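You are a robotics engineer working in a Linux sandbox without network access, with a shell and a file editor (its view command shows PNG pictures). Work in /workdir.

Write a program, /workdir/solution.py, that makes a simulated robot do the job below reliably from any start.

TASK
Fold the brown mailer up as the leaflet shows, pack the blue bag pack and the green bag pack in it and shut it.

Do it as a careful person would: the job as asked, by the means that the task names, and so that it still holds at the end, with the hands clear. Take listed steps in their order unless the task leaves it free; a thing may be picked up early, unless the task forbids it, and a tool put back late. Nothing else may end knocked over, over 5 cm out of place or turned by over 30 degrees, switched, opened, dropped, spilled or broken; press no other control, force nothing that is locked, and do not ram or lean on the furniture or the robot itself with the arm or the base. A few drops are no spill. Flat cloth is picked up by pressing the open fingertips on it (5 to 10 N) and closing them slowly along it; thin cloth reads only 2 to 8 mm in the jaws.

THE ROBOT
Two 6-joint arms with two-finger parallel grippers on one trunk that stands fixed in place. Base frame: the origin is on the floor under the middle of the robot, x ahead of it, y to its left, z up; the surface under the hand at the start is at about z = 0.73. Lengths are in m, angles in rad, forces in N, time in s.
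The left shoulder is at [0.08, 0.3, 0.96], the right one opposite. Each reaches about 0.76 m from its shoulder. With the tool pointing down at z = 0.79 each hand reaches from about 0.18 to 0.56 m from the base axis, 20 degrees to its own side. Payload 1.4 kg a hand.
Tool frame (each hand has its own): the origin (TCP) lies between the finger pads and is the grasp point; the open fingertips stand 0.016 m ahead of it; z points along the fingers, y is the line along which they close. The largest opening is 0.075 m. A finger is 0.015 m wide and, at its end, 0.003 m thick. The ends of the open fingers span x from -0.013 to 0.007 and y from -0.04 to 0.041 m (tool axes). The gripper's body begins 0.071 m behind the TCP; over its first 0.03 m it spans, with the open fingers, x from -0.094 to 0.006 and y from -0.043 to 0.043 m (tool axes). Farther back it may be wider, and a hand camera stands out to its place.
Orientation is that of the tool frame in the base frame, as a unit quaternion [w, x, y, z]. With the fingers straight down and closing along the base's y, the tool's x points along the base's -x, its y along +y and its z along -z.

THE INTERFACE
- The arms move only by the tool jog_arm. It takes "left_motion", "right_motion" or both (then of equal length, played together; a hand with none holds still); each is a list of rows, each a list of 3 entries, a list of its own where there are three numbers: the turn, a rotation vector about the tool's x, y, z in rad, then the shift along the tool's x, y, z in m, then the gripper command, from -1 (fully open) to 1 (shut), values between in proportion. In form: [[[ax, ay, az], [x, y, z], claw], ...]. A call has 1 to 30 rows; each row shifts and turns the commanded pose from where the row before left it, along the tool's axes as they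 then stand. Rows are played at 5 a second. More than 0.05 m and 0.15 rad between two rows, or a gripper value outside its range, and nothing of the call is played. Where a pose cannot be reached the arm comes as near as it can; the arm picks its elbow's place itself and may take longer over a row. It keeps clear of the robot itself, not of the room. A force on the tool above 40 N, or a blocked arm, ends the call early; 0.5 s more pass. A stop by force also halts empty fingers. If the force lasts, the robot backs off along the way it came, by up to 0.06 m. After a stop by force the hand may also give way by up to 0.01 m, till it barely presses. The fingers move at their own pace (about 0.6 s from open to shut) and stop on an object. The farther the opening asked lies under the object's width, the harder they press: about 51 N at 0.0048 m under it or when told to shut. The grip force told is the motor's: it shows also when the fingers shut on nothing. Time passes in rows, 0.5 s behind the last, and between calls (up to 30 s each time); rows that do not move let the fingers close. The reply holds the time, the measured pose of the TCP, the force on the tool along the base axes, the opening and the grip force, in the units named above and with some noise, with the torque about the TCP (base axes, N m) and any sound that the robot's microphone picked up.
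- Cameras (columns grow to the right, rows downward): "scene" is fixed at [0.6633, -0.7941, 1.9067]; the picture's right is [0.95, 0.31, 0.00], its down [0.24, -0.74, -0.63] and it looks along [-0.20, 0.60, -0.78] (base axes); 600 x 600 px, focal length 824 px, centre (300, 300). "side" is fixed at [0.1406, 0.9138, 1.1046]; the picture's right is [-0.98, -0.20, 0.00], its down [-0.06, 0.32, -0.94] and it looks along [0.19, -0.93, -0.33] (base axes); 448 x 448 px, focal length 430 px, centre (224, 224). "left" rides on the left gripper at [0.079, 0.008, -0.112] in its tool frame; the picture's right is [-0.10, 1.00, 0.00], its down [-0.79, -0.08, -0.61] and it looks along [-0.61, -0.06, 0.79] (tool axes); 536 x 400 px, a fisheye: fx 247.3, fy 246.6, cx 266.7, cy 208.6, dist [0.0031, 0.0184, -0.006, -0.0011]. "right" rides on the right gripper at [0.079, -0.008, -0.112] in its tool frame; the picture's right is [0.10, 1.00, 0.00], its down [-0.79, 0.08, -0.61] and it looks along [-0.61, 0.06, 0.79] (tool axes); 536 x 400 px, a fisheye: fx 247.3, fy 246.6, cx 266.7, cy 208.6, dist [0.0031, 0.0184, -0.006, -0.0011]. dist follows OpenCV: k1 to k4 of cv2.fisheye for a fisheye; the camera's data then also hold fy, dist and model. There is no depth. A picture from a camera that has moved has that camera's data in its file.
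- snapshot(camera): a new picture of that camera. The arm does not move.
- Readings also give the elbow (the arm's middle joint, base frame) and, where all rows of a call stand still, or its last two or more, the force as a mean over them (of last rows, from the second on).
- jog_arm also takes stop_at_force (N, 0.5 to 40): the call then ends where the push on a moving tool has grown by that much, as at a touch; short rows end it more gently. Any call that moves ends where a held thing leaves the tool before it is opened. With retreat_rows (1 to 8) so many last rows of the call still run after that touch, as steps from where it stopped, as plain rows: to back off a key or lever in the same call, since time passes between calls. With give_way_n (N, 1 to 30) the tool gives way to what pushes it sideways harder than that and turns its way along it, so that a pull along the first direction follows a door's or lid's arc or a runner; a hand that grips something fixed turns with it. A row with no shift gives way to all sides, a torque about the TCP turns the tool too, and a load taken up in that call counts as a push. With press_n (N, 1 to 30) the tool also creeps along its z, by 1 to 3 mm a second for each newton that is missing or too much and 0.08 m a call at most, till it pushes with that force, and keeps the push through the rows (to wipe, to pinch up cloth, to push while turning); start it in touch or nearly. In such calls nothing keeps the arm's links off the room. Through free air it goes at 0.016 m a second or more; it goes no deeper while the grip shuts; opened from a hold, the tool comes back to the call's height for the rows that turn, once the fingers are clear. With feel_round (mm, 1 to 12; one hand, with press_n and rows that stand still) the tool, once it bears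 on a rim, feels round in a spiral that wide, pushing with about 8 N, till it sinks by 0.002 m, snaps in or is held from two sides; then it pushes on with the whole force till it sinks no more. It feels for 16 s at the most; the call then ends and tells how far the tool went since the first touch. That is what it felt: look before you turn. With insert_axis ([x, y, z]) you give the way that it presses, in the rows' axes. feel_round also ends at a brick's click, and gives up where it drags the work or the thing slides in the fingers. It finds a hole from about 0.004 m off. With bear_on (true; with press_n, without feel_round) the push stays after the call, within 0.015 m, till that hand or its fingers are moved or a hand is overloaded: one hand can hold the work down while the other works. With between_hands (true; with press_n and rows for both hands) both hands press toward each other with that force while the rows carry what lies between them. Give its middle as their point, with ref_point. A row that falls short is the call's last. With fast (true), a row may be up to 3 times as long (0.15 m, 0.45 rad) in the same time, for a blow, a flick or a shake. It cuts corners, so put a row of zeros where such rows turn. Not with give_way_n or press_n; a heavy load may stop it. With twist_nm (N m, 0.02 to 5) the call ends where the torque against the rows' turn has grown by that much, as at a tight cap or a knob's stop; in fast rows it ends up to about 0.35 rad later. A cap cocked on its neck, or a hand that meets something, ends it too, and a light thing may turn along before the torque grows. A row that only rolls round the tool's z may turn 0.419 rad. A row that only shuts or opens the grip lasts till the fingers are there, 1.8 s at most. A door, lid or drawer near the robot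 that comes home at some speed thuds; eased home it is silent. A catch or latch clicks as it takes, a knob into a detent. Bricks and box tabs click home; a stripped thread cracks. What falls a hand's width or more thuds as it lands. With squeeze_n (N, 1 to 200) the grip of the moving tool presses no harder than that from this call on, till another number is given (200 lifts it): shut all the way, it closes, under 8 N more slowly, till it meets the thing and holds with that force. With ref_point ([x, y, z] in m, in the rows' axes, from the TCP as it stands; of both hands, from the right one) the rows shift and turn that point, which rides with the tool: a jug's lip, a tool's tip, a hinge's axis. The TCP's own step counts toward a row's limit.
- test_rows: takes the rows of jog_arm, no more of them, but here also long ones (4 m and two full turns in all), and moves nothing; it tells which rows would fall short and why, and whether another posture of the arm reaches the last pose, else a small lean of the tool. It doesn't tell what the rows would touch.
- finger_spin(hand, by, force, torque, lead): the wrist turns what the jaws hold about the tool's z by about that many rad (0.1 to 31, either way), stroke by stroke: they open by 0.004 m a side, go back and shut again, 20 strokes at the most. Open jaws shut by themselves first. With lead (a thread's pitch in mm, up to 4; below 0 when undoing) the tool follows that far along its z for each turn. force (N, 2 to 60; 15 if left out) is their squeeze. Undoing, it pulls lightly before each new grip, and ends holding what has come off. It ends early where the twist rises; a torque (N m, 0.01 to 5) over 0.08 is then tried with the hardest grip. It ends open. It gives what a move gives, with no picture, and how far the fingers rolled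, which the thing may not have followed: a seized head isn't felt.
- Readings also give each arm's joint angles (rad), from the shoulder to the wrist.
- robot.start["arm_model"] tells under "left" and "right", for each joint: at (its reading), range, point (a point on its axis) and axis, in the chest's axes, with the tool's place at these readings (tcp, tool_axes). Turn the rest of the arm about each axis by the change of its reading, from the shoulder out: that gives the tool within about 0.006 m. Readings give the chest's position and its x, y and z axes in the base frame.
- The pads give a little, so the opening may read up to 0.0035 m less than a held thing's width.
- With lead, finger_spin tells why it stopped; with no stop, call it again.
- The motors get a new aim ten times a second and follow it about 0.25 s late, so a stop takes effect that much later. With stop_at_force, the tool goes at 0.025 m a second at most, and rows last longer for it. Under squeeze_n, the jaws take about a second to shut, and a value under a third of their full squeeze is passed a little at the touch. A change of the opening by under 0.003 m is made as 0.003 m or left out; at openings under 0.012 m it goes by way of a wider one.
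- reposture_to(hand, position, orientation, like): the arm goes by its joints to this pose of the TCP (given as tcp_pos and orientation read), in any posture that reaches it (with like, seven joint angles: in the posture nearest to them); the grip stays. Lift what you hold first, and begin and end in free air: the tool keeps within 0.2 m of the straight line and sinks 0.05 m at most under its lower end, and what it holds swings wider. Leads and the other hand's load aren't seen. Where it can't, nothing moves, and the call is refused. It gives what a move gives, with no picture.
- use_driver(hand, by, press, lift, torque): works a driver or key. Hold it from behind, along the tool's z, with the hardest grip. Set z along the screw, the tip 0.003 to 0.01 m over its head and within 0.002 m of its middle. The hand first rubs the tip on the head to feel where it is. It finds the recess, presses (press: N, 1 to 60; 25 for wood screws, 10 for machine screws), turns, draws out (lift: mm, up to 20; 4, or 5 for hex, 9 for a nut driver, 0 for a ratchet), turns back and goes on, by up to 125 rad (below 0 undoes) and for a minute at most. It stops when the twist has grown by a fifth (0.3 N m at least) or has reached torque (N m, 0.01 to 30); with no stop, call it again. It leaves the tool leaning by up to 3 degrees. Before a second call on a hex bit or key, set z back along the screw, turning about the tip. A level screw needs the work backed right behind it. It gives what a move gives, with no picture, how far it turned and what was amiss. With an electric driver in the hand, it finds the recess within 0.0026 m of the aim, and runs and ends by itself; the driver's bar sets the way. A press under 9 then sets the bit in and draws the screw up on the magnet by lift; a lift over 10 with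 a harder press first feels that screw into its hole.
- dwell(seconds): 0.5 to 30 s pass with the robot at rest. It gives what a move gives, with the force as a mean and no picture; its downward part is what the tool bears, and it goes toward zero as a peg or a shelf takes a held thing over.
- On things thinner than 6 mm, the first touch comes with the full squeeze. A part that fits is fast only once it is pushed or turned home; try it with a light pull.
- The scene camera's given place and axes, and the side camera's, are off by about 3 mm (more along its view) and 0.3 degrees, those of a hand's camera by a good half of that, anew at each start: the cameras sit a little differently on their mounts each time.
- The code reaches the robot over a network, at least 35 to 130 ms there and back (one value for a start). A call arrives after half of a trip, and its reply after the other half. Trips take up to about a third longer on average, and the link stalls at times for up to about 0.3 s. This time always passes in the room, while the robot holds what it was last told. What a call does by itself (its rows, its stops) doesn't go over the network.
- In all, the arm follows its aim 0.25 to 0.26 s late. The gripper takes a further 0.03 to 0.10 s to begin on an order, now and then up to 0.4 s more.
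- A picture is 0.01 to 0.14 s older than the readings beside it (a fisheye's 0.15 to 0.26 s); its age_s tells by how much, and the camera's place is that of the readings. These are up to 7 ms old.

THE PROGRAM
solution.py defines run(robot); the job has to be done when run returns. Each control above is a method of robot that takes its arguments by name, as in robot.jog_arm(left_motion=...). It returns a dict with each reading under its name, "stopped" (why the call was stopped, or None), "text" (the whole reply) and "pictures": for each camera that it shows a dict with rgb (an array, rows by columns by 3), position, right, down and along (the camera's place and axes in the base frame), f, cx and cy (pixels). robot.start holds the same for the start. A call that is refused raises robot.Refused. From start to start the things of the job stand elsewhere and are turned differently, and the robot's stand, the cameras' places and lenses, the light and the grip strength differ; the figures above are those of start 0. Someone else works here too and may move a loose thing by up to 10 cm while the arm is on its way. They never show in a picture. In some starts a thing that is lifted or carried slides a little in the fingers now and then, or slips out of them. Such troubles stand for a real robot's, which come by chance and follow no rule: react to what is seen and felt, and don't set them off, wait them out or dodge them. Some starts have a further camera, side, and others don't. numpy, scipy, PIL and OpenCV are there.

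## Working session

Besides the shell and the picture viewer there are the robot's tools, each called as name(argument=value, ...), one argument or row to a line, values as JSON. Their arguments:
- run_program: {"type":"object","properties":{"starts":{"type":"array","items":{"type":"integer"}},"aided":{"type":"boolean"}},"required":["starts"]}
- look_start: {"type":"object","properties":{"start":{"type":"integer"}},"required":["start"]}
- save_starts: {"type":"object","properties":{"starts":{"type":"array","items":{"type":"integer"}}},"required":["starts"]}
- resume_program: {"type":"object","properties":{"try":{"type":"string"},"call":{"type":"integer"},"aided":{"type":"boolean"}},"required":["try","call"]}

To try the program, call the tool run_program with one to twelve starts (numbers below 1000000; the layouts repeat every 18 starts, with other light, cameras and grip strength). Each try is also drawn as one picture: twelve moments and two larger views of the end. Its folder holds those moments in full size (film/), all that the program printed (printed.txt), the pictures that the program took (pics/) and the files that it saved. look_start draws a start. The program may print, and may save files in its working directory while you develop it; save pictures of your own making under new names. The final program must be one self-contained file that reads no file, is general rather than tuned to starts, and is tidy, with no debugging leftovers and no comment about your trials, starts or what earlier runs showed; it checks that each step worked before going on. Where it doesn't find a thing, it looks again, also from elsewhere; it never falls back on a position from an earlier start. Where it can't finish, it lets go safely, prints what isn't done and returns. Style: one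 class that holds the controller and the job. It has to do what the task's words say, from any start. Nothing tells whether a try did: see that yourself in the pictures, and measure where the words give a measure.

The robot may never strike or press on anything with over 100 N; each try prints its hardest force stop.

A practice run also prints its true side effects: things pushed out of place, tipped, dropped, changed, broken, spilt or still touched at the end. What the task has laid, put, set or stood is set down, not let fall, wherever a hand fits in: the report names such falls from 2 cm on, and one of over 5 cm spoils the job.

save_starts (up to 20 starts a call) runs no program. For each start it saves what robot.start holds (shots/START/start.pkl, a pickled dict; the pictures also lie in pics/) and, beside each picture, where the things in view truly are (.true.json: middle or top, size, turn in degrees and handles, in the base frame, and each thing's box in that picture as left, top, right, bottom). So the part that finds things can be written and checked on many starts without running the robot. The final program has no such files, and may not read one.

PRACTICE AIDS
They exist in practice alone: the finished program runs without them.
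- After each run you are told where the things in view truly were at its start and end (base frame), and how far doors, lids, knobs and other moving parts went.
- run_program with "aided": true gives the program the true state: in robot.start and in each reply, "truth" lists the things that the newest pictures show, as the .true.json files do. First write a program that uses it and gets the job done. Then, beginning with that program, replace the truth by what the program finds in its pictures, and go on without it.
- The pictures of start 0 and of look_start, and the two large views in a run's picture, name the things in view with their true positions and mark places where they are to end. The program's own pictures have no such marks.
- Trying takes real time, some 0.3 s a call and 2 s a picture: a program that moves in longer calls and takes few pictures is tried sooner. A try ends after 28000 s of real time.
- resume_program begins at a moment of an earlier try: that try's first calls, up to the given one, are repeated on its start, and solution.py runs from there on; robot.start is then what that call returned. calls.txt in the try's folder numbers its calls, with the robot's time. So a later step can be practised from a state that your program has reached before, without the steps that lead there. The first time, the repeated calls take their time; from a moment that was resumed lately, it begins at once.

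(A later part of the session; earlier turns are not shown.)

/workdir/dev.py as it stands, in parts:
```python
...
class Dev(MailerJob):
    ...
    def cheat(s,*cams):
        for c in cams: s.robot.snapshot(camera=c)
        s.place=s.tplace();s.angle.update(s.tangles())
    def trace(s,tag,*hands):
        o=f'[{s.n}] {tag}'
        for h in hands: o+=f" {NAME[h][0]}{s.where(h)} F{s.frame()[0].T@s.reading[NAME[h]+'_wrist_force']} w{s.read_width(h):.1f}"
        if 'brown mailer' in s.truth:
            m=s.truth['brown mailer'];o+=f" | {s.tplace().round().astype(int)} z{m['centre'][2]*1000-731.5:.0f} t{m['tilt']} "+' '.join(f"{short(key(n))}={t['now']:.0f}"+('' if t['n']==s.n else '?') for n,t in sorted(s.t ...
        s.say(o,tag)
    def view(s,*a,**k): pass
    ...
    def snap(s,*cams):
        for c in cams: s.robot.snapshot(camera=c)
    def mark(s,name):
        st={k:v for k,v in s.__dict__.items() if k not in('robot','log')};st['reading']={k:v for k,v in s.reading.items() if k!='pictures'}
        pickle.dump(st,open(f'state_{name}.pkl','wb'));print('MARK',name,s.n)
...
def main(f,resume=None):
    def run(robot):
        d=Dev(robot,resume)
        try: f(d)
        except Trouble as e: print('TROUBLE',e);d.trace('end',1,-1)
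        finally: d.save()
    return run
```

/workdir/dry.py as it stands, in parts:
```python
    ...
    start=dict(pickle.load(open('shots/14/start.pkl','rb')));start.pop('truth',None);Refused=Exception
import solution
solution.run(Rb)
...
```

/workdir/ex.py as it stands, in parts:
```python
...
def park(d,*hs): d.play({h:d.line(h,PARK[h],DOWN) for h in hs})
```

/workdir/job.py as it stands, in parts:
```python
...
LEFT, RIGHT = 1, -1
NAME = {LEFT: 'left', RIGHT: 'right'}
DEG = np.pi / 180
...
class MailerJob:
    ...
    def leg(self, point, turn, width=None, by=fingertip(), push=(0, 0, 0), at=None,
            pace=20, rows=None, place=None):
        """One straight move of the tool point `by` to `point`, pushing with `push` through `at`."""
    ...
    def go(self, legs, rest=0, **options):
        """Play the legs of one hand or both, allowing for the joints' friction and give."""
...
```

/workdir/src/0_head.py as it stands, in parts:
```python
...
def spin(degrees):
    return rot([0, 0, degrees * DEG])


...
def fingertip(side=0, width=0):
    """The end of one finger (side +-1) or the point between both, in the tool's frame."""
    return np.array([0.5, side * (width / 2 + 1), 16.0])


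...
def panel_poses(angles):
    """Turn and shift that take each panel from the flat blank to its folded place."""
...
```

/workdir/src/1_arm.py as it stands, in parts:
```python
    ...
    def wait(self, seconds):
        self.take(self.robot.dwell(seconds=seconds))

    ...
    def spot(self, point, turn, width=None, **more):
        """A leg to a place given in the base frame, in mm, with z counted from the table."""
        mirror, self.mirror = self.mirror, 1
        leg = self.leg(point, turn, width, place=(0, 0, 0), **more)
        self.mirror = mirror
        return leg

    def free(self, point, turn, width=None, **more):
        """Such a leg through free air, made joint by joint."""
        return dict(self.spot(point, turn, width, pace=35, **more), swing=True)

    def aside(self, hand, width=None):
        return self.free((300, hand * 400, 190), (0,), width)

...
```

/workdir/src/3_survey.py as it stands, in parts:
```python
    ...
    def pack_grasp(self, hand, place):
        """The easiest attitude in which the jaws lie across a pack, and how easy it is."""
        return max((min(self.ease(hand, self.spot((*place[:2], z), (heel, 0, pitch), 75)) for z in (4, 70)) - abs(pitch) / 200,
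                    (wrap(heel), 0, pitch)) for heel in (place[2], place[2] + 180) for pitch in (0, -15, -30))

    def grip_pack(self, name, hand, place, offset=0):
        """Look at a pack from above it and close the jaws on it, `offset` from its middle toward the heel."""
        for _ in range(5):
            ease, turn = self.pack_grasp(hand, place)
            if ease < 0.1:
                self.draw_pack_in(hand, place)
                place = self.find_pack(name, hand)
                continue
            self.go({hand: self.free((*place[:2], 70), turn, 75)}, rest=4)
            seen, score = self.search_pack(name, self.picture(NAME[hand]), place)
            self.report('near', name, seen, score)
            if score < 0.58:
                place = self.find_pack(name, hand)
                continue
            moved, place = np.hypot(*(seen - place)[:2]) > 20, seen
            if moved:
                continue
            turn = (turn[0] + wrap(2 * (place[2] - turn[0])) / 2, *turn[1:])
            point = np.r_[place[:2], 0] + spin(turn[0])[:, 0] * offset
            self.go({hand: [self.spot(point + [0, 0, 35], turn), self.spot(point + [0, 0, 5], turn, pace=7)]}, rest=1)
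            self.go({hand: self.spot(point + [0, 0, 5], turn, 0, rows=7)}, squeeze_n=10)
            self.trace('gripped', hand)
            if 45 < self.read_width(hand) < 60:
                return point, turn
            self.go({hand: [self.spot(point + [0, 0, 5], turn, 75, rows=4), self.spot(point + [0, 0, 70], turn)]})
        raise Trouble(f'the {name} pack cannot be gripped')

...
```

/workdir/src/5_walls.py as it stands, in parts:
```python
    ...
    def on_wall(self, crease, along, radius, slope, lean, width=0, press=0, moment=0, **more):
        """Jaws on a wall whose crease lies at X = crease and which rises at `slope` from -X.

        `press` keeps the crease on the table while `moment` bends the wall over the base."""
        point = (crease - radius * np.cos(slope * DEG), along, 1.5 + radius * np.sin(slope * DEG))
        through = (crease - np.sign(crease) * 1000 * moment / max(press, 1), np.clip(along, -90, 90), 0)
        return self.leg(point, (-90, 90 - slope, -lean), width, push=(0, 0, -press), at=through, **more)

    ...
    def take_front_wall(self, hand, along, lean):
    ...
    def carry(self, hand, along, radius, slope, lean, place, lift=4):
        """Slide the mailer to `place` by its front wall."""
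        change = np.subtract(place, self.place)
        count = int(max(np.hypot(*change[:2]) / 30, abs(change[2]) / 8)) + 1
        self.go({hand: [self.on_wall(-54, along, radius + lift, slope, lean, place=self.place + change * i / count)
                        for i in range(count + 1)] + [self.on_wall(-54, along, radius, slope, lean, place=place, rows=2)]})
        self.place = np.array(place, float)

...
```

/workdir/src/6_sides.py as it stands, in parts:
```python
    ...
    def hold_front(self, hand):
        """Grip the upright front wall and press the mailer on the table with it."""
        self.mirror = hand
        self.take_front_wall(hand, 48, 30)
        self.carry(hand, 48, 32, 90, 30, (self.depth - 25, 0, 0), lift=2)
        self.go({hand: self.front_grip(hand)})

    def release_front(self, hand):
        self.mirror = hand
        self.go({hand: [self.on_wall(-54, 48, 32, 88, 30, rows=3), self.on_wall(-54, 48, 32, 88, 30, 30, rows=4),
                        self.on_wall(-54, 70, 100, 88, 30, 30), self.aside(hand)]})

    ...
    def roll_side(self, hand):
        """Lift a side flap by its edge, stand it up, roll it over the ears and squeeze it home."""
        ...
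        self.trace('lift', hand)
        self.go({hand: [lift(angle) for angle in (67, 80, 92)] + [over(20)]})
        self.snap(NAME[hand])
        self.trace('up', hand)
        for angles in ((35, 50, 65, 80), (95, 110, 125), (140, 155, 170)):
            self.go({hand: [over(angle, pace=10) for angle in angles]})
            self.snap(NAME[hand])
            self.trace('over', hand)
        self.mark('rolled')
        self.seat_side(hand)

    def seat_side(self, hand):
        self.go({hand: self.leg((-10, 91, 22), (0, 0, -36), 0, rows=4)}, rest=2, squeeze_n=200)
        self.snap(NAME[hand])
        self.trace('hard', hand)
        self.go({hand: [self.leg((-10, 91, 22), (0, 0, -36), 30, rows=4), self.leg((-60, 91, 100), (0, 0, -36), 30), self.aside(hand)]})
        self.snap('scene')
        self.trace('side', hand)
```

```bash
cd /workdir
python3 - <<'E'
s=open('src/6_sides.py').read()
i=s.index("        self.mark('rolled')")
s=s[:i]+'''
    def seat_side(self, hand):
        """Squeeze the rolled side flat low down, then stroke it downward till its two tabs click."""
        def jaws(height, width, press=0, **more):
            return self.leg((-10, 96, height), (0, 0, -36), width, fingertip(1, max(width, 10)), (0, 0, -press), **more)

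        self.sounds.clear()
        self.go({hand: [jaws(28, 38, rows=4), jaws(16, 38, rows=6), jaws(18, 0, rows=7)]})
        self.trace('squeezed', hand)
        self.go({hand: [jaws(18, 0, rows=2), jaws(10, 0, 16, rows=8), jaws(10, 0, 16, rows=2), jaws(14, 0, rows=4)]}, squeeze_n=8)
        self.go({hand: [jaws(16, 28, rows=4), self.leg((-50, 91, 90), (0, 0, -36), 28), self.aside(hand)]}, squeeze_n=200)
        self.snap('scene')
        self.trace('side', hand)
'''
open('src/6_sides.py','w').write(s)
s=open('src/3_survey.py').read()
s=s.replace("for pitch in (0, -15, -30))","for pitch in (-20, -30))")
s=s.replace("def grip_pack(self, name, hand, place, offset=0):","def grip_pack(self, name, hand, place):").replace("close the jaws on it, `offset` from its middle toward the heel.","close the jaws on it.").replace("point = np.r_[place[:2], 0] + spin(turn[0])[:, 0] * offset","point = np.r_[place[:2], 0]")
open('src/3_survey.py','w').write(s)
E
cat > src/7_lid.py <<'E'

    # --------------------------------------------------------------- packing and lid

    def stow_pack(self, name, level):
        """Lay a pack lengthwise in the mailer, on `level` packs that are in it already."""
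        hand = self.mirror = LEFT if self.packs[name][1] > 0 else RIGHT
        point, turn = self.grip_pack(name, hand, self.packs[name])

        def inside(height, width=None, **more):
            return self.leg((0, 0, 8 + 17 * level + height), (-90, 0, turn[2]), width, **more)

        self.go({hand: [self.spot(point + [0, 0, 85], turn), inside(77 - 17 * level)]}, rest=2)
        self.view()
        self.snap(NAME[hand])
        self.trace('above', hand)
        self.go({hand: inside(0, pace=8)}, rest=2)
        self.view()
        self.trace('inside', hand)
        self.go({hand: [inside(0, 63, rows=4), inside(60, pace=10), inside(100)]}, rest=2, squeeze_n=200)
        self.snap(NAME[hand], 'scene')
        self.trace('stowed', hand)
        self.park(hand)

    def panel_point(self, name, point, **folds):
        R, t = panel_poses({**self.angle, **folds})[name]
        return R @ point + t

    def crease_tuck(self, hand):
        """Grip the tuck flap from above and bend it forward, leaning on the lid to keep the mailer down."""
        self.mirror = hand
        lean = 35

        def jaws(fold, radius=32, width=0, press=0, lid=0, **more):
            point = self.panel_point('tuck', (217.4 + radius, 10 + radius * np.tan(lean * DEG), 0), lid=lid, tuck=fold)
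            turn = (-90, fold + lid + self.angle['back'] - 90, -lean)
            return self.leg(point, turn, width, push=(0, 0, -press), at=(20, 15, 0), **more)

        lid = self.angle['lid']
        self.go({hand: [dict(jaws(0, 100, 50, lid=lid), swing=True), jaws(0, 65, 50, lid=lid),
                        jaws(0, 32, 36, lid=lid, pace=8), jaws(0, lid=lid, rows=5)]})
        self.view()
        self.trace('tuck held', hand)
        self.go({hand: [jaws(fold, press=8, lid=-fold / 10) for fold in range(5, 96, 10)]})
        self.view({'tuck': 95, 'lid': -9.5})
        self.snap('scene')
        self.trace('tuck bent', hand)
        self.wait(12)
        self.go({hand: [jaws(80, press=4, lid=-5), jaws(65, press=2), jaws(52), jaws(52, width=30, rows=4),
                        jaws(52, 85, 30), self.aside(hand)]})
        self.snap('scene')
        self.trace('tuck set', hand)

    def fold_wing(self, hand):
        """Sweep a wing forward with one finger, then squeeze it toward the lid with the other behind."""
        self.mirror = hand

        def finger(y, ahead, width, force=(0, 0), **more):
            point = self.panel_point('lid', (165, y, ahead))
            return self.leg(point, (88, 0, 50), width, fingertip(1, width), push=(*force, 0), **more)

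        def sweep(angle, force=0, clear=3, radius=40, **more):
            c, s = np.cos(angle * DEG), np.sin(angle * DEG)
            ahead = radius * s - clear * c
            width = np.clip(ahead + np.interp(angle, (100, 135), (25, 6)), 14, 70) if angle > 90 else 65
            return finger(82 + radius * c + clear * s, ahead, width, (-force * c, -force * s), **more)

        self.go({hand: [dict(finger(190, -25, 65), swing=True), finger(122, -25, 65)]})
        self.view()
        for angles in ((0, 15, 30), (45, 60, 75), (90, 105, 120), (135, 148, 160)):
            self.go({hand: [sweep(angle, np.interp(angle, (0, 30, 120, 150), (0, 2.5, 2.5, 0)), pace=12) for angle in angles]})
            self.view({('wing', hand): angles[-1]})
            self.snap(NAME[hand])
            self.trace('wing', hand)
        self.wait(25)
        self.go({hand: [sweep(angle) for angle in (140, 120, 100, 85)] + [finger(170, 40, 65), self.aside(hand)]})
        self.snap('scene')
        self.trace('wing set', hand)

    def shut_lid(self, hand):
        """Bring the lid down with one finger on it and one on the tuck flap, steering the flap inside."""
        self.mirror = hand

        def contacts(lid, tuck):
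            return (self.panel_point('tuck', (217.4 + 33, 10, -2.5), lid=lid, tuck=tuck),
                    self.panel_point('lid', (217.4 - 45, 10, -2.5), lid=lid))

        def push(lid, tuck, force=0, height=0, **more):
            a = (lid + tuck) * DEG
            return self.leg(contacts(lid, tuck)[0] + [0, 0, height], (-90, 0, -10), 72, fingertip(-1, 72),
                            push=force * np.array([-0.7 * np.cos(a), 0, -1]), **more)

        def pinch(lid, tuck, force=4, spare=0, **more):
            front, back = contacts(lid, tuck)
            x, _, z = back - front
            width = np.hypot(x, z) - 2 + spare
            return self.leg(back, (-90, np.arctan2(z, x) / DEG, -10), width, fingertip(1, width), push=(0, 0, -force), **more)

        def press(lid, width, force, roll=0, **more):
            return self.leg(contacts(lid, 90)[1], (-90, roll, -10), width, fingertip(1, width), push=(0, 0, -force), **more)

        def step(legs, **folds):
            self.go({hand: legs})
            self.view(folds)
            self.snap(NAME[hand], 'scene')
            self.trace('lid', hand)

        lid, tuck = self.angle['lid'], self.angle['tuck']
        step([dict(push(lid, tuck, height=50), swing=True), push(lid, tuck, pace=8)])
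        step([push(a, tuck + a / 3, 2.5, pace=10) for a in (8, 16, 24)], lid=24, tuck=tuck + 8)
        step([push(a, tuck + a / 3, 3, pace=10) for a in (32, 40, 48, 55)], lid=55, tuck=tuck + 18)
        self.mark('lowered')
        step([pinch(56, t, pace=8) for t in (72, 82, 92)], lid=56, tuck=92)
        step([pinch(56, t, pace=8) for t in (102, 112)], lid=56, tuck=112)
        step([pinch(a, 112, pace=8) for a in (63, 70)], lid=70, tuck=112)
        step([pinch(70, 112, 5, spare, rows=2) for spare in (6, 14, 24)], lid=70, tuck=103)
        step([press(80, 72, 7, 10, pace=8), press(92, 72, 10, pace=8)], lid=90, tuck=90)
        self.wait(20)
        step([press(90, 72, 0, rows=4), press(60, 72, 0), self.aside(hand)], lid=90, tuck=90)
E
cat > solution.py <<'E'
import sys,os; sys.path.insert(0,'/workdir')
from dev import *
def f(d):
    d.mirror=-1
    d.seat_side(-1);d.release_front(1);d.cheat('scene')
    d.hold_front(-1);d.cheat('scene')
    if d.DRY: d.angle.update({('outer',-1):90,('top',-1):80,('inner',-1):100,'back':88})
    d.roll_side(1);d.seat_side(1);d.release_front(-1);d.cheat('scene');d.mark('box')
    if d.DRY: d.angle.update({('outer',1):90,('top',1):80,('inner',1):100});d.watch=['l','tf','lwt','rwt','fw','bw','llW','rlW'];d.grip_pack=lambda n,h,p:(np.r_[p[:2],0],(0,0,-20));print('packs')
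    d.stow_pack('blue',0);d.stow_pack('green',1);d.cheat('scene');d.mark('packed')
    if d.DRY: print('tuck');d.watch=['lwt','rwt','fw','bw','llW','rlW']
    d.crease_tuck(1);d.cheat('scene');d.mark('tuck')
    if d.DRY: d.angle['tuck']=50;print('wings');d.watch=['tf']
    for h in (1,-1):
        d.hold_front(-h);d.cheat('scene');d.fold_wing(h);d.release_front(-h);d.cheat('scene')
        if d.DRY: d.angle['wing',h]=95
    d.mark('wings')
    if d.DRY: print('lid');d.watch=['lwt','rwt','fw']
    d.shut_lid(1)
run=main(f,('042_start16','rolled'))
E
python3 dry.py 1 3 5
```

```text
  call 184 (17): lim 0.98 r 3 17; hands 20 5; slab 95 9; body 60 10; tips 13 10; far -484; card 24 rlW r 11;
  call 201 (17): lim 0.94 l 3 16; hands 24 4; slab 87 10; body 60 10; tips 12 10; far -479; card 19 l l 1;
packs
  call 206 (36): lim 0.47 l 4 1; hands 80 1; slab 137 7; body 157 11; tips 83 10; far -513; card 0 tf l 28;
  call 208 (12): lim 0.74 l 4 1; hands 80 1; slab 216 10; body 81 10; tips 6 10; far -537; card -1 tf l 5;
  view 1  l {'base': 2.9, 'l': 9.8, 'tf': -0.8}
  call 209 (16): lim 0.63 l 4 14; hands 80 1; slab 205 3; body 80 1; tips 5 1; far -537; card -1 l l 1;
  call 210 (13): lim 0.4 l 4 13; hands 80 1; slab 135 13; body 191 1; tips 115 1; far -541; card -1 tf l 1;
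  call 211 (36): lim 0.45 r 4 1; hands 80 1; slab 141 7; body 157 11; tips 83 10; far -519; card 0 tf r 28;
  call 213 (10): lim 0.7 r 4 1; hands 80 1; slab 218 4; body 98 8; tips 23 8; far -535; card -1 tf r 7;
  view 3  r {'tf': -1.4}
  call 214 (16): lim 0.56 r 4 14; hands 80 1; slab 205 1; body 98 1; tips 23 1; far -536; card -1 tf r 1;
  call 215 (13): lim 0.38 r 4 13; hands 80 1; slab 131 13; body 206 1; tips 130 1; far -529; card -1 tf r 1;
tuck
REACH left 12 39 [ 0.1  0.8  0.6  1.6  1.2 -0.9]
  call 216 (39): lim -0.38 l 4 21; hands 80 1; slab 165 1; body 210 21; tips 193 34; far -533; card 36 llW l 35;
  view 4  l {'tf': -1.5}
  call 218 (34): lim 0.05 l 4 34; hands 80 1; slab 43 34; body 132 34; tips 150 34; far -514; card 36 llW l 1;
  view 5  l {'tf': -1.5}
  call 221 (32): lim 0.13 l 4 1; hands 80 1; slab 62 1; body 138 1; tips 155 1; far -491; card 41 llW l 14;
wings
  call 224 (14): lim 0.95 r 6 1; hands 80 1; slab 164 3; body 93 10; tips 31 10; far -480; card 5 tf r 11;
  call 225 (4): lim 1.05 r 6 3; hands 80 1; slab 171 4; body 93 4; tips 31 4; far -482; card 4 tf r 3;
  call 226 (4): lim 1.05 r 6 1; hands 80 1; slab 144 4; body 93 1; tips 31 1; far -482; card 3 tf r 1;
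  view 6  r {'fw': -1.3, 'tf': 4.0}
  view 7  l {'llW': -1.5}
  view 7  r {'fw': -1.3, 'tf': 4.0}
  view 8  l {'llW': -1.3}
  view 8  r {'fw': -1.3, 'tf': 4.0}
  view 9  l {'llW': -0.5}
  view 9  r {'fw': -1.3, 'tf': 4.0}
  view 10  l {'l': 2.9, 'llW': 1.8}
  view 10  r {'fw': -1.3, 'tf': 4.0}
  call 234 (22): lim 0.38 r 4 22; hands 80 1; slab 144 22; body 93 1; tips 30 4; far -479; card 5 tf r 1;
  call 237 (14): lim 0.98 l 6 1; hands 80 1; slab 165 3; body 93 10; tips 30 10; far -481; card 3 tf l 14;
  call 238 (4): lim 1.08 l 6 1; hands 80 1; slab 173 4; body 93 4; tips 31 4; far -483; card 4 tf l 3;
  call 239 (4): lim 1.08 l 6 1; hands 80 1; slab 142 4; body 93 1; tips 31 1; far -483; card 3 tf l 2;
  view 11  l {'fw': -1.5, 'tf': 3.0}
  view 12  l {'fw': -1.5, 'tf': 3.0}
  view 12  r {'rlW': 0.2}
  view 13  l {'fw': -1.5, 'tf': 3.0}
  view 13  r {'rlW': -1.4}
  view 14  l {'fw': -1.5, 'tf': 3.0}
  view 14  r {'rlW': -1.3}
  view 15  l {'fw': -1.5, 'tf': 3.0}
  view 15  r {'l': 6.1, 'rlW': -1.5}
  call 247 (22): lim 0.4 l 4 22; hands 80 1; slab 144 22; body 93 1; tips 30 4; far -481; card 4 tf l 1;
lid
REACH left 11 44 [ 0.1  0.8  0.7  1.6  1.5 -0.7]
  call 249 (44): lim -0.86 l 3 28; hands 80 1; slab 162 1; body 185 28; tips 149 44; far -523; card 88 lwt l 44;
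  view 16  l {'tf': -1.5}
REACH left 4 27 [ 0.6  1.2  0.2  1.6  1.4 -1. ]
  call 251 (27): lim -0.48 l 3 8; hands 80 1; slab 186 8; body 201 8; tips 153 1; far -529; card 94 lwt l 1;
  view 17  l {'tf': -0.2}
  call 253 (16): lim 0.09 l 4 1; hands 80 1; slab 202 16; body 186 16; tips 107 16; far -517; card 46 fw l 16;
  view 18  l {'tf': -1.5}
  view 19  l {'l': 1.2, 'tf': -1.5}
  view 20  l {'l': 1.3, 'tf': -1.4}
  view 21  l {'l': 1.3, 'tf': -1.4}
  call 257 (6): lim 1.15 l 4 2; hands 80 1; slab 129 6; body 127 6; tips 57 6; far -448; card 0 fw l 4;
  view 22  l {'fw': 5.9, 'l': 1.4}
  call 258 (13): lim 0.7 l 4 13; hands 80 1; slab 135 1; body 129 1; tips 57 1; far -461; card 6 fw l 1;
  view 23  l {'l': -1.5}
```

View /workdir/v/a.png

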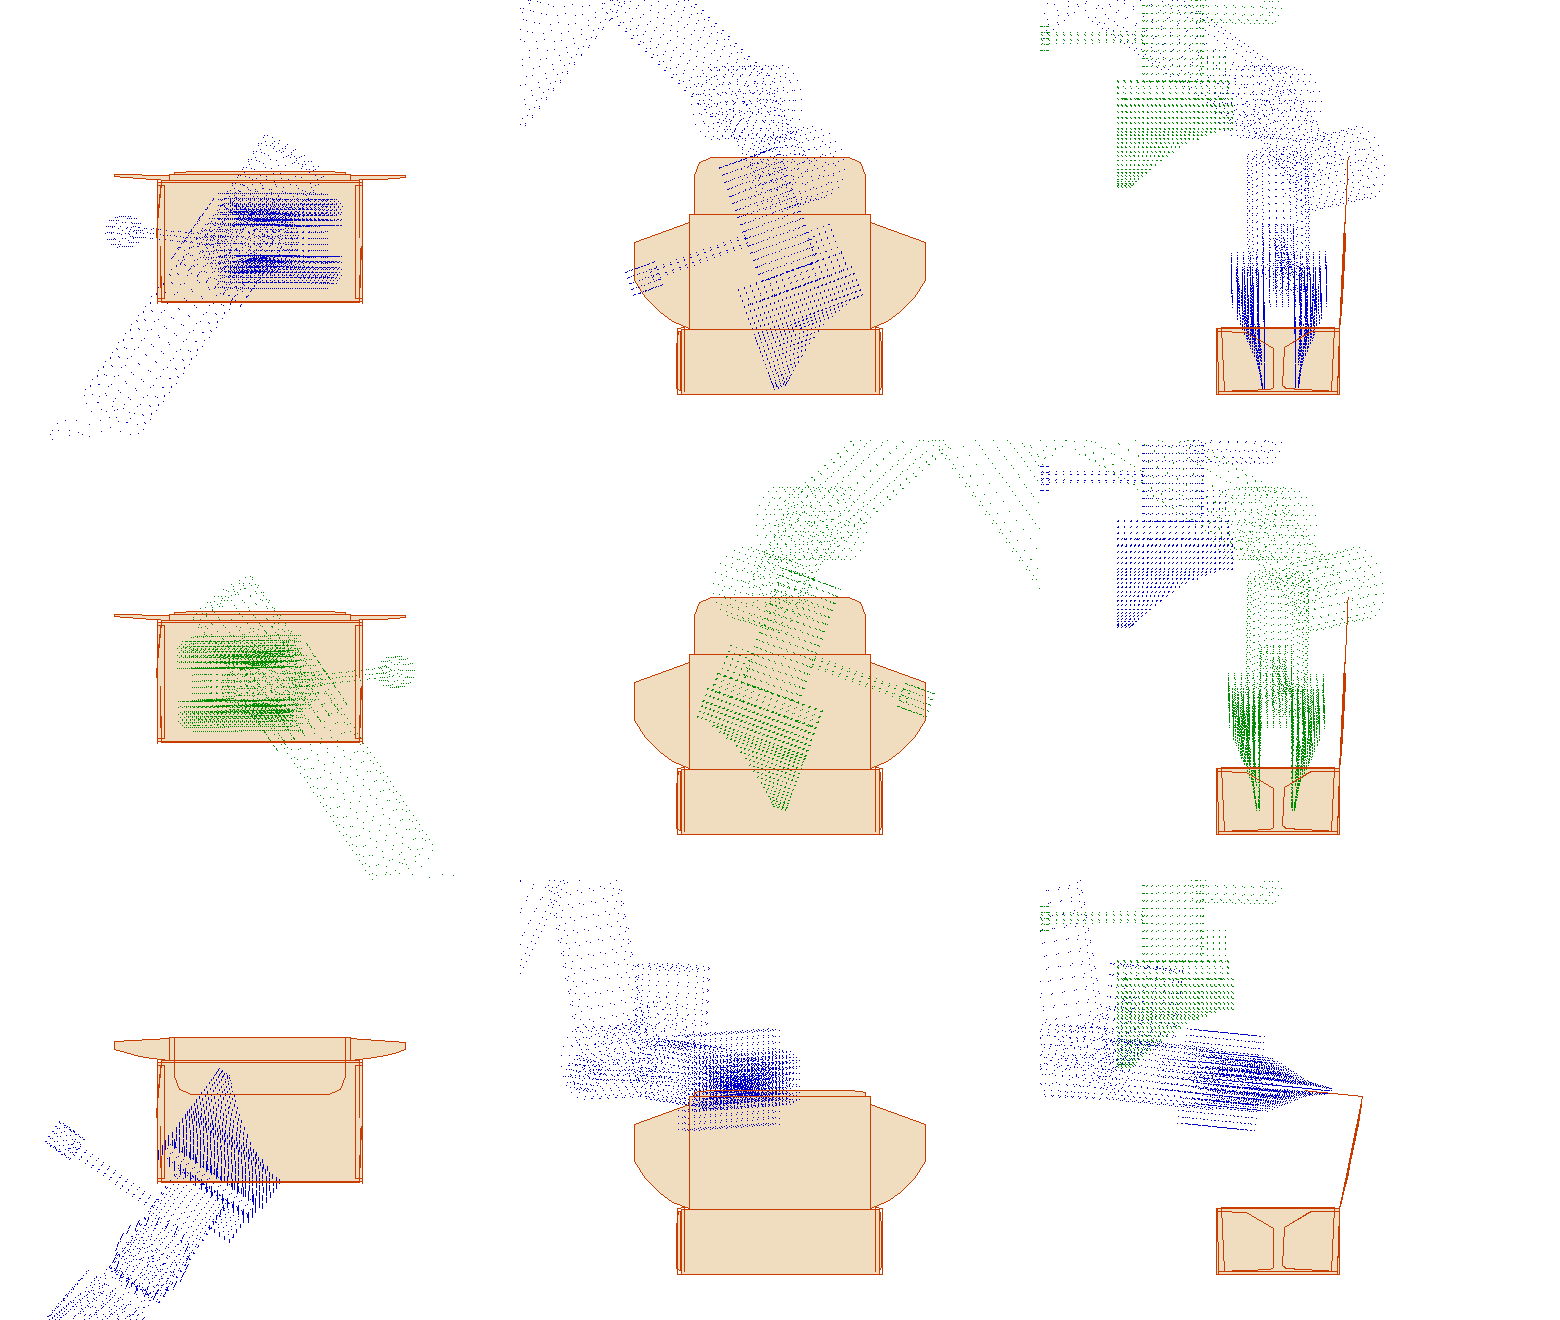

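```bash
cd /workdir; python3 - <<'E'
s=open('dry.py').read()
i=s.index("import solution")
s=s[:i]+'''def probe(action,place,watch,angle={},state=('042_start16','rolled')):
    """worst values over an action"""
    d=Dev(Rb,state);d.place=np.array(place,float);d.depth=place[0]+25;d.watch=None
    d.angle.update({('outer',1):90,('top',1):80,('inner',1):100,('outer',-1):90,('top',-1):80,('inner',-1):100,'back':88,'lid':0,**angle})
    d.view=lambda a={},**k:None;d.out_of_reach=lambda r:None
    def snd(rows,options):
        for h in rows:
            q=np.zeros(7);q[JOINTS]=d.aim[h];d.reading[NAME[h]+'_joint angles']=q;d.reading[NAME[h]+'_grip_width']=max(d.width[h],2.5)/1000
    d.send=snd;d.park(1,-1);W.clear();d.watch=watch;action(d)
    return ' '.join(f'{k} {" ".join(map(str,v))};' for k,v in W.items() if k in('lim','slab','card','far'))
if __name__=='__main__':
    import solution
    solution.run(Rb)
    if LOG:
        a=[int(x) for x in sys.argv[1:] if x.isdigit()] or range(min(3,len(LOG)))
        cv2.imwrite('v/a.png',np.vstack([LOG[i] for i in a]))
'''
open('dry.py','w').write(s)
E
cat > t2.py <<'E'
from dry import *
def stow(d):
    d.grip_pack=lambda n,h,p:(np.r_[p[:2],0],(0,0,-20));d.stow_pack('blue',0)
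for x in (375,440):
  for y,psi in ((0,40),(0,55),(0,70),(60,55),(60,70)):
    print(x,y,psi)
    print('   stow',probe(stow,(x,y,psi),['l','tf','llW','rlW']))
    print('   tuck',probe(lambda d:d.crease_tuck(1),(x,y,psi),['llW','rlW','fw'],{('wing',1):95,('wing',-1):95}))
    print('   shut',probe(lambda d:d.shut_lid(1),(x,y,psi),['lwt'],{'tuck':50}))
E
time python3 t2.py
```

```text
375 0 40
   stow lim 0.4 l 4 76; slab 111 44; far -510; card -1 l l 30;
   tuck lim 0.31 l 5 55; slab 13 55; far -426; card 14 llW l 55;
   shut lim 0.09 l 4 18; slab 72 69; far -510; card 60 lwt l 88;
375 0 55
   stow lim 0.4 l 4 76; slab 86 45; far -508; card -1 l l 30;
   tuck lim 0.06 l 5 51; slab 16 51; far -405; card 14 llW l 51;
   shut lim 0.18 l 4 18; slab 65 67; far -511; card 68 lwt l 66;
375 0 70
   stow lim 0.4 l 4 76; slab 68 44; far -503; card -1 l l 30;
   tuck lim -0.41 l 4 54; slab 12 52; far -396; card 14 llW l 54;
   shut lim 0.23 l 4 17; slab 65 66; far -510; card 68 lwt l 65;
375 60 55
   stow lim 0.4 l 4 72; slab 87 41; far -503; card -1 l l 29;
   tuck lim 0.11 l 5 51; slab 20 51; far -405; card 14 llW l 51;
   shut lim 0.26 l 4 15; slab 67 65; far -493; card 68 lwt l 64;
375 60 70
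   stow lim 0.4 l 4 72; slab 68 43; far -503; card -1 l l 28;
   tuck lim -0.01 l 4 51; slab 26 51; far -387; card 14 llW l 51;
   shut lim 0.3 l 4 14; slab 68 63; far -492; card 68 lwt l 62;
440 0 40
   stow lim 0.4 l 4 77; slab 134 77; far -552; card -1 l l 29;
   tuck lim 0.36 l 4 55; slab 32 55; far -491; card 14 llW l 55;
   shut lim -0.48 l 4 24; slab 125 85; far -551; card 58 lwt l 104;
440 0 55
   stow lim 0.4 l 4 77; slab 136 77; far -551; card -1 l l 30;
   tuck lim 0.17 l 5 55; slab 51 55; far -470; card 14 llW l 55;
   shut lim -0.36 l 4 21; slab 123 86; far -553; card 68 lwt l 85;
440 0 70
   stow lim 0.4 l 4 77; slab 133 44; far -547; card -1 l l 29;
   tuck lim 0.04 l 4 52; slab 74 52; far -447; card 14 llW l 52;
   shut lim -0.01 l 4 19; slab 125 74; far -553; card 68 lwt l 73;
440 60 55
   stow lim 0.4 l 4 72; slab 134 72; far -539; card -1 l l 26;
   tuck lim 0.25 l 5 54; slab 46 54; far -470; card 14 llW l 54;
   shut lim 0.05 l 4 16; slab 125 68; far -537; card 64 lwt l 87;
440 60 70
   stow lim 0.4 l 4 72; slab 133 43; far -535; card -1 l l 26;
   tuck lim 0.04 l 5 47; slab 85 47; far -447; card 14 llW l 47;
   shut lim 0.15 l 4 16; slab 127 64; far -537; card 68 lwt l 63;
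real	1m7.322s
user	1m6.242s
sys	0m0.968s
```

```bash
cd /workdir; python3 - <<'E'
s=open('src/7_lid.py').read()
s=s.replace('''        def inside(height, width=None, **more):
            return self.leg((0, 0, 8 + 17 * level + height), (-90, 0, turn[2]), width, **more)

        self.go({hand: [self.spot(point + [0, 0, 85], turn), inside(77 - 17 * level)]}, rest=2)''','''        def inside(height, width=None, along=0, **more):
            return self.leg((0, along, 8 + 17 * level + height), (-90, 0, turn[2]), width, **more)

        over = 77 - 17 * level
        self.go({hand: [self.spot(point + [0, 0, 20], turn), self.spot((330, hand * 300, 40), turn),
                        inside(over, along=170), inside(over)]}, rest=2)''')
s=s.replace('''        self.trace('stowed', hand)
        self.park(hand)''','''        self.trace('stowed', hand)
        self.go({hand: [inside(120, along=160), self.aside(hand)]})''')
s=s.replace("(-90, 0, -10), 72","(-90, 0, -30), 72").replace("/ DEG, -10), width","/ DEG, -30), width").replace("(-90, roll, -10)","(-90, roll, -30)")
open('src/7_lid.py','w').write(s)
E
cat > t2.py <<'E'
from dry import *
def stow(d):
    def g(n,h,p):
        w,d.watch=d.watch,None;d.go({h:d.free((*p[:2],5),(0,0,-20),55)});d.watch=w;W.clear();return np.r_[p[:2],0],(0,0,-20)
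    d.grip_pack=g;d.stow_pack('blue',0)
for x,y,psi in ((440,0,45),(440,0,55),(440,40,40),(440,40,50),(440,40,60),(440,80,50),(460,80,45)):
    print(x,y,psi)
    print('   stow',probe(stow,(x,y,psi),['l','tf','llW','rlW']))
    print('   tuck',probe(lambda d:d.crease_tuck(1),(x,y,psi),['llW','rlW','fw'],{('wing',1):95,('wing',-1):95}))
    print('   shut',probe(lambda d:d.shut_lid(1),(x,y,psi),['lwt'],{'tuck':50}))
E
time python3 t2.py
```

```text
440 0 45
   stow lim 0.4 l 4 79; slab 25 12; far -529; card -1 l l 46;
   tuck lim 0.36 l 5 56; slab 36 56; far -484; card 14 llW l 56;
   shut lim 0.4 l 4 99; slab 99 80; far -531; card 49 lwt l 89;
440 0 55
   stow lim 0.4 l 4 80; slab 22 13; far -530; card -1 l l 47;
   tuck lim 0.17 l 5 55; slab 51 55; far -470; card 14 llW l 55;
   shut lim 0.4 l 4 99; slab 90 69; far -531; card 53 lwt l 68;
440 40 40
   stow lim 0.4 l 4 75; slab 25 12; far -528; card -1 l l 43;
   tuck lim 0.24 l 4 55; slab 33 55; far -491; card 14 llW l 55;
   shut lim 0.4 l 4 96; slab 99 67; far -531; card 46 lwt l 86;
440 40 50
   stow lim 0.4 l 4 77; slab 25 12; far -530; card -1 l l 45;
   tuck lim 0.32 l 5 54; slab 40 54; far -477; card 14 llW l 54;
   shut lim 0.4 l 4 96; slab 91 78; far -521; card 50 lwt l 87;
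440 40 60
   stow lim 0.4 l 4 79; slab 21 13; far -530; card -1 l l 46;
   tuck lim 0.14 l 5 53; slab 61 53; far -463; card 14 llW l 53;
   shut lim 0.4 l 4 96; slab 87 67; far -521; card 53 lwt l 66;
440 80 50
   stow lim 0.4 l 4 74; slab 25 12; far -530; card -1 l l 43;
   tuck lim 0.29 l 4 53; slab 39 53; far -477; card 14 llW l 53;
   shut lim 0.4 l 4 93; slab 91 65; far -517; card 50 lwt l 84;
460 80 45
   stow lim 0.4 l 4 73; slab 25 12; far -549; card -1 l l 42;
   tuck lim 0.22 l 4 53; slab 43 53; far -504; card 14 llW l 53;
   shut lim 0.4 l 4 94; slab 112 66; far -544; card 46 lwt l 85;
real	0m44.692s
user	0m44.066s
sys	0m0.756s
```

```bash
cd /workdir; cat > t2.py <<'E'
from dry import *
def stow(d):
    def g(n,h,p):
        w,d.watch=d.watch,None;d.go({h:d.free((*p[:2],5),(0,0,-20),55)});d.watch=w;W.clear();return np.r_[p[:2],0],(0,0,-20)
    del d.view
    d.grip_pack=g;d.stow_pack('blue',0)
print('   stow',probe(stow,(440,40,50),['l','tf','llW','rlW']))
cv2.imwrite('v/a.png',np.vstack(LOG))
E
python3 t2.py
```

```text
  view 0  l {'l': 4.6, 'tf': 5.5}
  view 1  l {'base': 2.7, 'fw': 6.7, 'bw': 5.7, 'l': 1.9}
   stow lim 0.4 l 4 77; slab 25 12; far -530; card -1 l l 45;
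```

View /workdir/v/a.png

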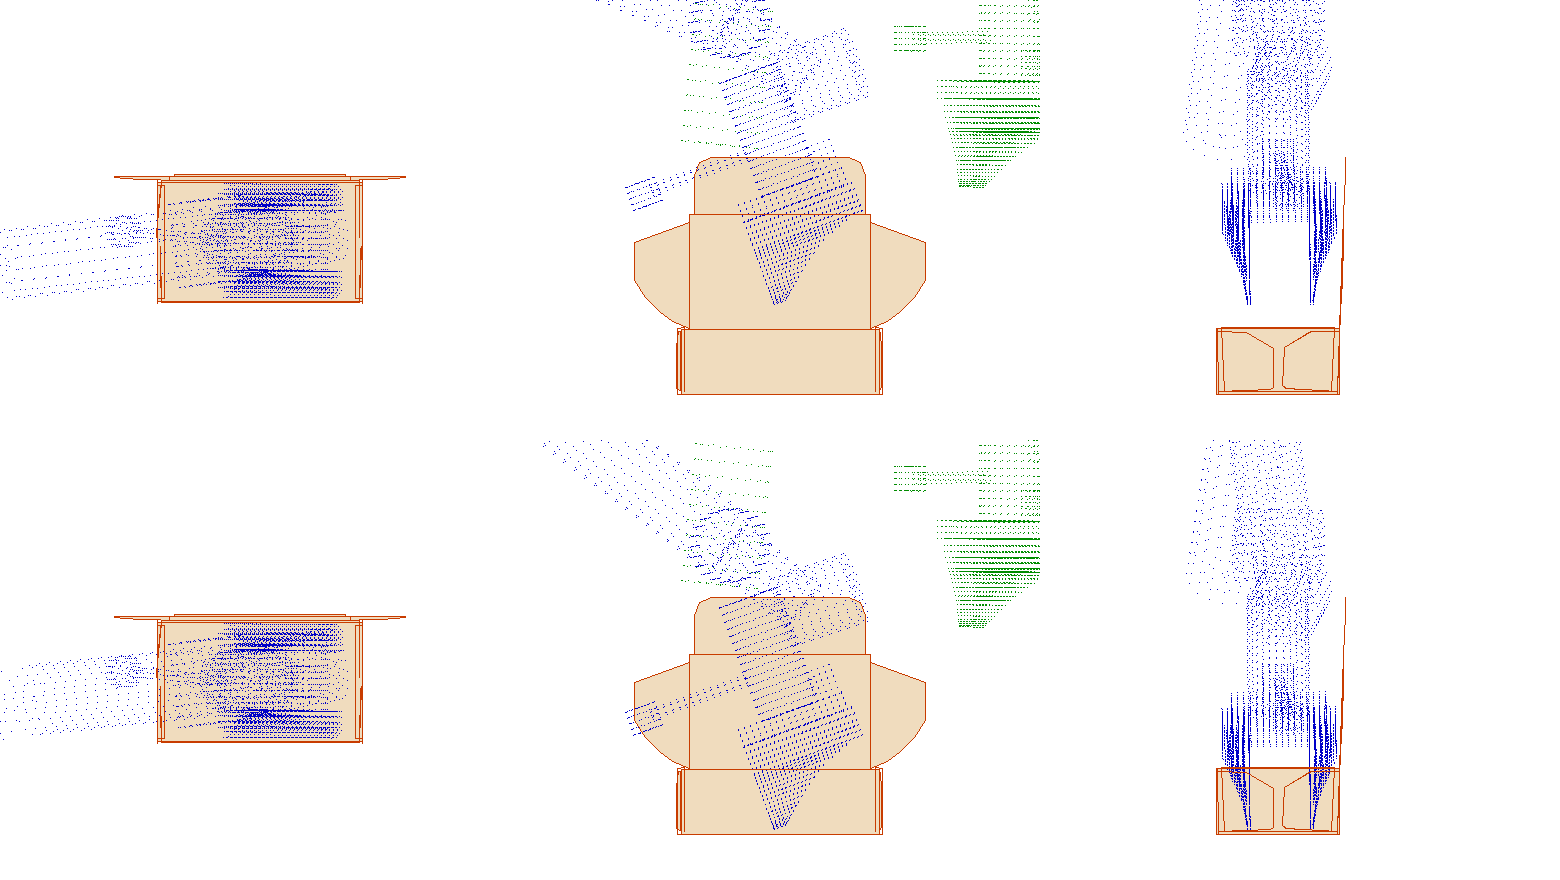

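```bash
cd /workdir; python3 - <<'E'
s=open('src/7_lid.py').read()
i=s.index("        def inside(");j=s.index("    def panel_point")
s=s[:i]+'''        floor = 9 + 17 * level

        def inside(x, y, z, width=None, **more):
            return self.leg((x, y, z), (-90, 0, turn[2]), width, **more)

        self.go({hand: [self.spot(point + [0, 0, 20], turn), inside(150, 230, 40), inside(-8, 210, 80), inside(-8, 0, 80)]}, rest=2)
        self.snap(NAME[hand])
        self.trace('above', hand)
        self.go({hand: [inside(-2, 0, 45, pace=10), inside(-1, 0, floor, pace=8)]}, rest=2)
        self.trace('inside', hand)
        self.go({hand: [inside(-1, 0, floor, 61, rows=4), inside(-2, 0, 50, pace=8), inside(-10, 0, 90)]}, rest=2, squeeze_n=200)
        self.snap(NAME[hand], 'scene')
        self.trace('stowed', hand)
        self.go({hand: [inside(-15, 200, 130), self.aside(hand)]})

'''+s[j:]
open('src/7_lid.py','w').write(s)
s=open('src/6_sides.py').read()
s=s.replace('''    def release_front(self, hand):
        self.mirror = hand
''','''    def release_front(self, hand, turn=0):
        """Let go of the front wall, after turning the mailer's lid to the left (+1) or right (-1)."""
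        self.mirror = hand
        if turn:
            self.carry(hand, 48, 32, 90, 30, (440, turn * 40, turn * 50), lift=2)
''')
s=s.replace("(self.depth - 25, 0, 0), lift=2)","(430, 0, 0), lift=2)")
open('src/6_sides.py','w').write(s)
E
cat > solution.py <<'E'
import sys,os; sys.path.insert(0,'/workdir')
from dev import *
def f(d):
    d.mirror=-1
    d.seat_side(-1);d.release_front(1);d.cheat('scene')
    d.hold_front(-1);d.cheat('scene')
    if d.DRY: d.angle.update({('outer',-1):90,('top',-1):80,('inner',-1):100,'back':88})
    d.roll_side(1);d.seat_side(1);d.release_front(-1,1);d.cheat('scene');d.mark('box')
    if d.DRY:
        d.angle.update({('outer',1):90,('top',1):80,('inner',1):100});d.watch=['l','tf','llW','rlW'];print('packs')
        def g(n,h,p): d.go({h:d.free((*p[:2],5),(0,0,-20),55)});return np.r_[p[:2],0],(0,0,-20)
        d.grip_pack=g
    d.stow_pack('blue',0);d.cheat('scene')
    d.take_front_wall(-1,48,30);d.release_front(-1,-1);d.cheat('scene')
    d.stow_pack('green',1);d.cheat('scene');d.mark('packed')
    if d.DRY: print('wings');d.watch=['tf']
    for h in (1,-1):
        d.hold_front(-h);d.cheat('scene');d.fold_wing(h);d.release_front(-h,h<0);d.cheat('scene')
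        if d.DRY: d.angle['wing',h]=95;d.watch=['tf','llW']
    d.mark('wings')
    if d.DRY: print('tuck');d.watch=['lwt','rwt','fw','bw','llW','rlW']
    d.crease_tuck(1);d.cheat('scene');d.mark('tuck')
    if d.DRY: d.angle['tuck']=50;print('lid');d.watch=['lwt','rwt','fw']
    d.shut_lid(1)
run=main(f,('042_start16','rolled'))
E
sed -i 's/self.go({hand: self.front_grip(hand)})/self.go({hand: self.front_grip(hand)})/' src/6_sides.py
python3 dry.py 1 3 5 | grep -v view
```

```text
  call 184 (17): lim 0.98 r 3 17; hands 20 5; slab 95 9; body 60 10; tips 13 10; far -484; card 24 rlW r 11;
  call 201 (17): lim 0.9 l 3 17; hands 24 4; slab 77 10; body 60 10; tips 12 10; far -469; card 19 l l 1;
  call 204 (18): lim 0.0 r 6 17; hands 80 1; slab 165 1; body 93 18; tips 31 18; far -582; card -1 l r 15;
  call 205 (23): lim -0.05 r 6 11; hands 80 1; slab 137 23; body 93 1; tips 30 4; far -584; card 34 rlW r 1;
packs
  call 210 (11): lim 1.02 l 4 1; hands 80 1; slab 163 9; body 82 9; tips 7 9; far -526; card 3 l l 8;
  call 211 (15): lim 0.96 l 4 13; hands 80 1; slab 163 4; body 81 1; tips 6 1; far -529; card -1 l l 1;
  call 215 (66): lim 0.01 r 6 37; hands 80 1; slab 58 4; body 92 1; tips 31 1; far -582; card 26 tf r 1;
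  call 218 (22): lim 0.38 r 4 22; hands 80 1; slab 76 9; body 93 1; tips 30 4; far -471; card -1 rlW r 14;
  call 222 (9): lim 0.99 r 4 1; hands 80 1; slab 167 7; body 99 7; tips 24 7; far -525; card 7 l r 7;
  call 223 (13): lim 0.93 r 4 11; hands 80 1; slab 167 3; body 98 1; tips 24 1; far -527; card 4 l r 1;
wings
  call 225 (18): lim 0.43 r 4 1; hands 80 1; slab 68 18; body 171 18; tips 109 18; far -461; card -1 tf r 14;
  call 250 (22): lim 0.4 l 4 22; hands 80 1; slab 72 9; body 93 1; tips 30 4; far -472; card -1 llW l 13;
tuck
lid
  call 262 (6): lim 1.11 l 5 5; hands 80 1; slab 96 2; body 117 6; tips 55 6; far -468; card -1 fw l 4;
  call 263 (11): lim 1.14 l 3 8; hands 80 1; slab 91 11; body 118 1; tips 56 1; far -487; card 6 fw l 1;
```

```bash
cd /workdir; python3 - <<'E'
s=open('src/6_sides.py').read()
s=s.replace("(440, turn * 40, turn * 50)","self.turned * [1, turn, turn]").replace("self.on_wall(-54, 70, 100, 88, 30, 30), self.aside(hand)]","self.on_wall(-54, 70, 100, 88, 30, 30), self.on_wall(-75, 130, 150, 88, 20), self.aside(hand)]")
open('src/6_sides.py','w').write(s)
E
cat > t2.py <<'E'
from dry import *
def stow(d):
    def g(n,h,p):
        w,d.watch=d.watch,None;d.go({h:d.free((*p[:2],5),(0,0,-20),45)});d.watch=w;W.clear();return np.r_[p[:2],0],(0,0,-20)
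    d.grip_pack=g;d.stow_pack('blue',0)
def other(d):
    d.mirror=-1;d.turned=d.place.copy();d.take_front_wall(-1,48,30);d.release_front(-1,-1)
def own(d):
    d.mirror=1;d.turned=d.place.copy();d.take_front_wall(1,48,30);d.release_front(1,1)
for x,y,psi in eval(sys.argv[1]):
    print(x,y,psi)
    print('   stow',probe(stow,(x,y,psi),['tf','llW','rlW']))
    print('   othr',probe(other,(x,y,psi),['l','tf','llW','rlW']))
    print('   own ',probe(own,(x,y,psi),['l','tf','llW','rlW']))
    print('   tuck',probe(lambda d:d.crease_tuck(1),(x,y,psi),['llW','rlW','fw'],{('wing',1):95,('wing',-1):95}))
    print('   shut',probe(lambda d:d.shut_lid(1),(x,y,psi),['lwt'],{'tuck':50}))
E
python3 t2.py "((430,-60,35),(430,-20,38),(450,-40,35))" > v/1.txt & python3 t2.py "((430,-90,30),(410,-60,32),(440,0,42))"; wait; cat v/1.txt
```

```text
430 -90 30
   stow lim 0.4 l 4 88; slab 93 25; far -534; card 2 tf l 49;
   othr lim -0.01 r 6 17; slab 109 65; far -536; card 6 llW r 52;
   own  lim 0.4 l 4 69; slab 98 23; far -489; card 4 tf l 20;
   tuck lim 0.4 l 4 94; slab 24 60; far -493; card 14 llW l 60;
   shut lim 0.29 l 4 23; slab 107 77; far -550; card 48 lwt l 96;
410 -60 32
   stow lim 0.4 l 4 83; slab 68 24; far -508; card 4 tf l 46;
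   othr lim 0.05 r 6 17; slab 85 64; far -521; card 5 llW r 54;
   own  lim 0.4 l 4 68; slab 76 22; far -474; card 0 tf l 18;
   tuck lim 0.4 l 4 58; slab 24 58; far -470; card 14 llW l 58;
   shut lim 0.4 l 4 1; slab 84 72; far -529; card 47 lwt l 92;
440 0 42
   stow lim 0.4 l 4 79; slab 56 21; far -527; card 7 tf l 55;
   othr lim -0.02 r 6 18; slab 91 66; far -577; card 28 l r 33;
   own  lim 0.4 l 4 64; slab 79 19; far -472; card -1 tf l 15;
   tuck lim 0.39 l 4 56; slab 34 56; far -488; card 14 llW l 56;
   shut lim 0.4 l 4 99; slab 99 69; far -530; card 48 lwt l 88;
430 -60 35
   stow lim 0.4 l 4 84; slab 73 24; far -515; card 6 tf l 47;
   othr lim -0.02 r 6 17; slab 97 67; far -547; card -1 llW r 56;
   own  lim 0.4 l 4 68; slab 86 22; far -481; card 0 tf l 18;
   tuck lim 0.4 l 4 90; slab 26 58; far -487; card 14 llW l 58;
   shut lim 0.4 l 4 1; slab 98 72; far -541; card 48 lwt l 92;
430 -20 38
   stow lim 0.4 l 4 80; slab 62 22; far -516; card 6 tf l 44;
   othr lim 0.02 r 6 17; slab 90 63; far -555; card 24 tf r 33;
   own  lim 0.4 l 4 65; slab 79 20; far -472; card -1 tf l 16;
   tuck lim 0.38 l 4 56; slab 29 56; far -483; card 14 llW l 56;
   shut lim 0.4 l 4 100; slab 94 70; far -529; card 47 lwt l 89;
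450 -40 35
   stow lim 0.4 l 4 83; slab 89 23; far -535; card 2 tf l 46;
   othr lim 0.01 r 6 17; slab 116 65; far -568; card 14 llW r 54;
   own  lim 0.4 l 4 66; slab 104 21; far -486; card 5 tf l 18;
   tuck lim 0.4 l 4 91; slab 34 58; far -507; card 14 llW l 58;
   shut lim 0.4 l 4 1; slab 117 71; far -547; card 46 lwt l 90;
```

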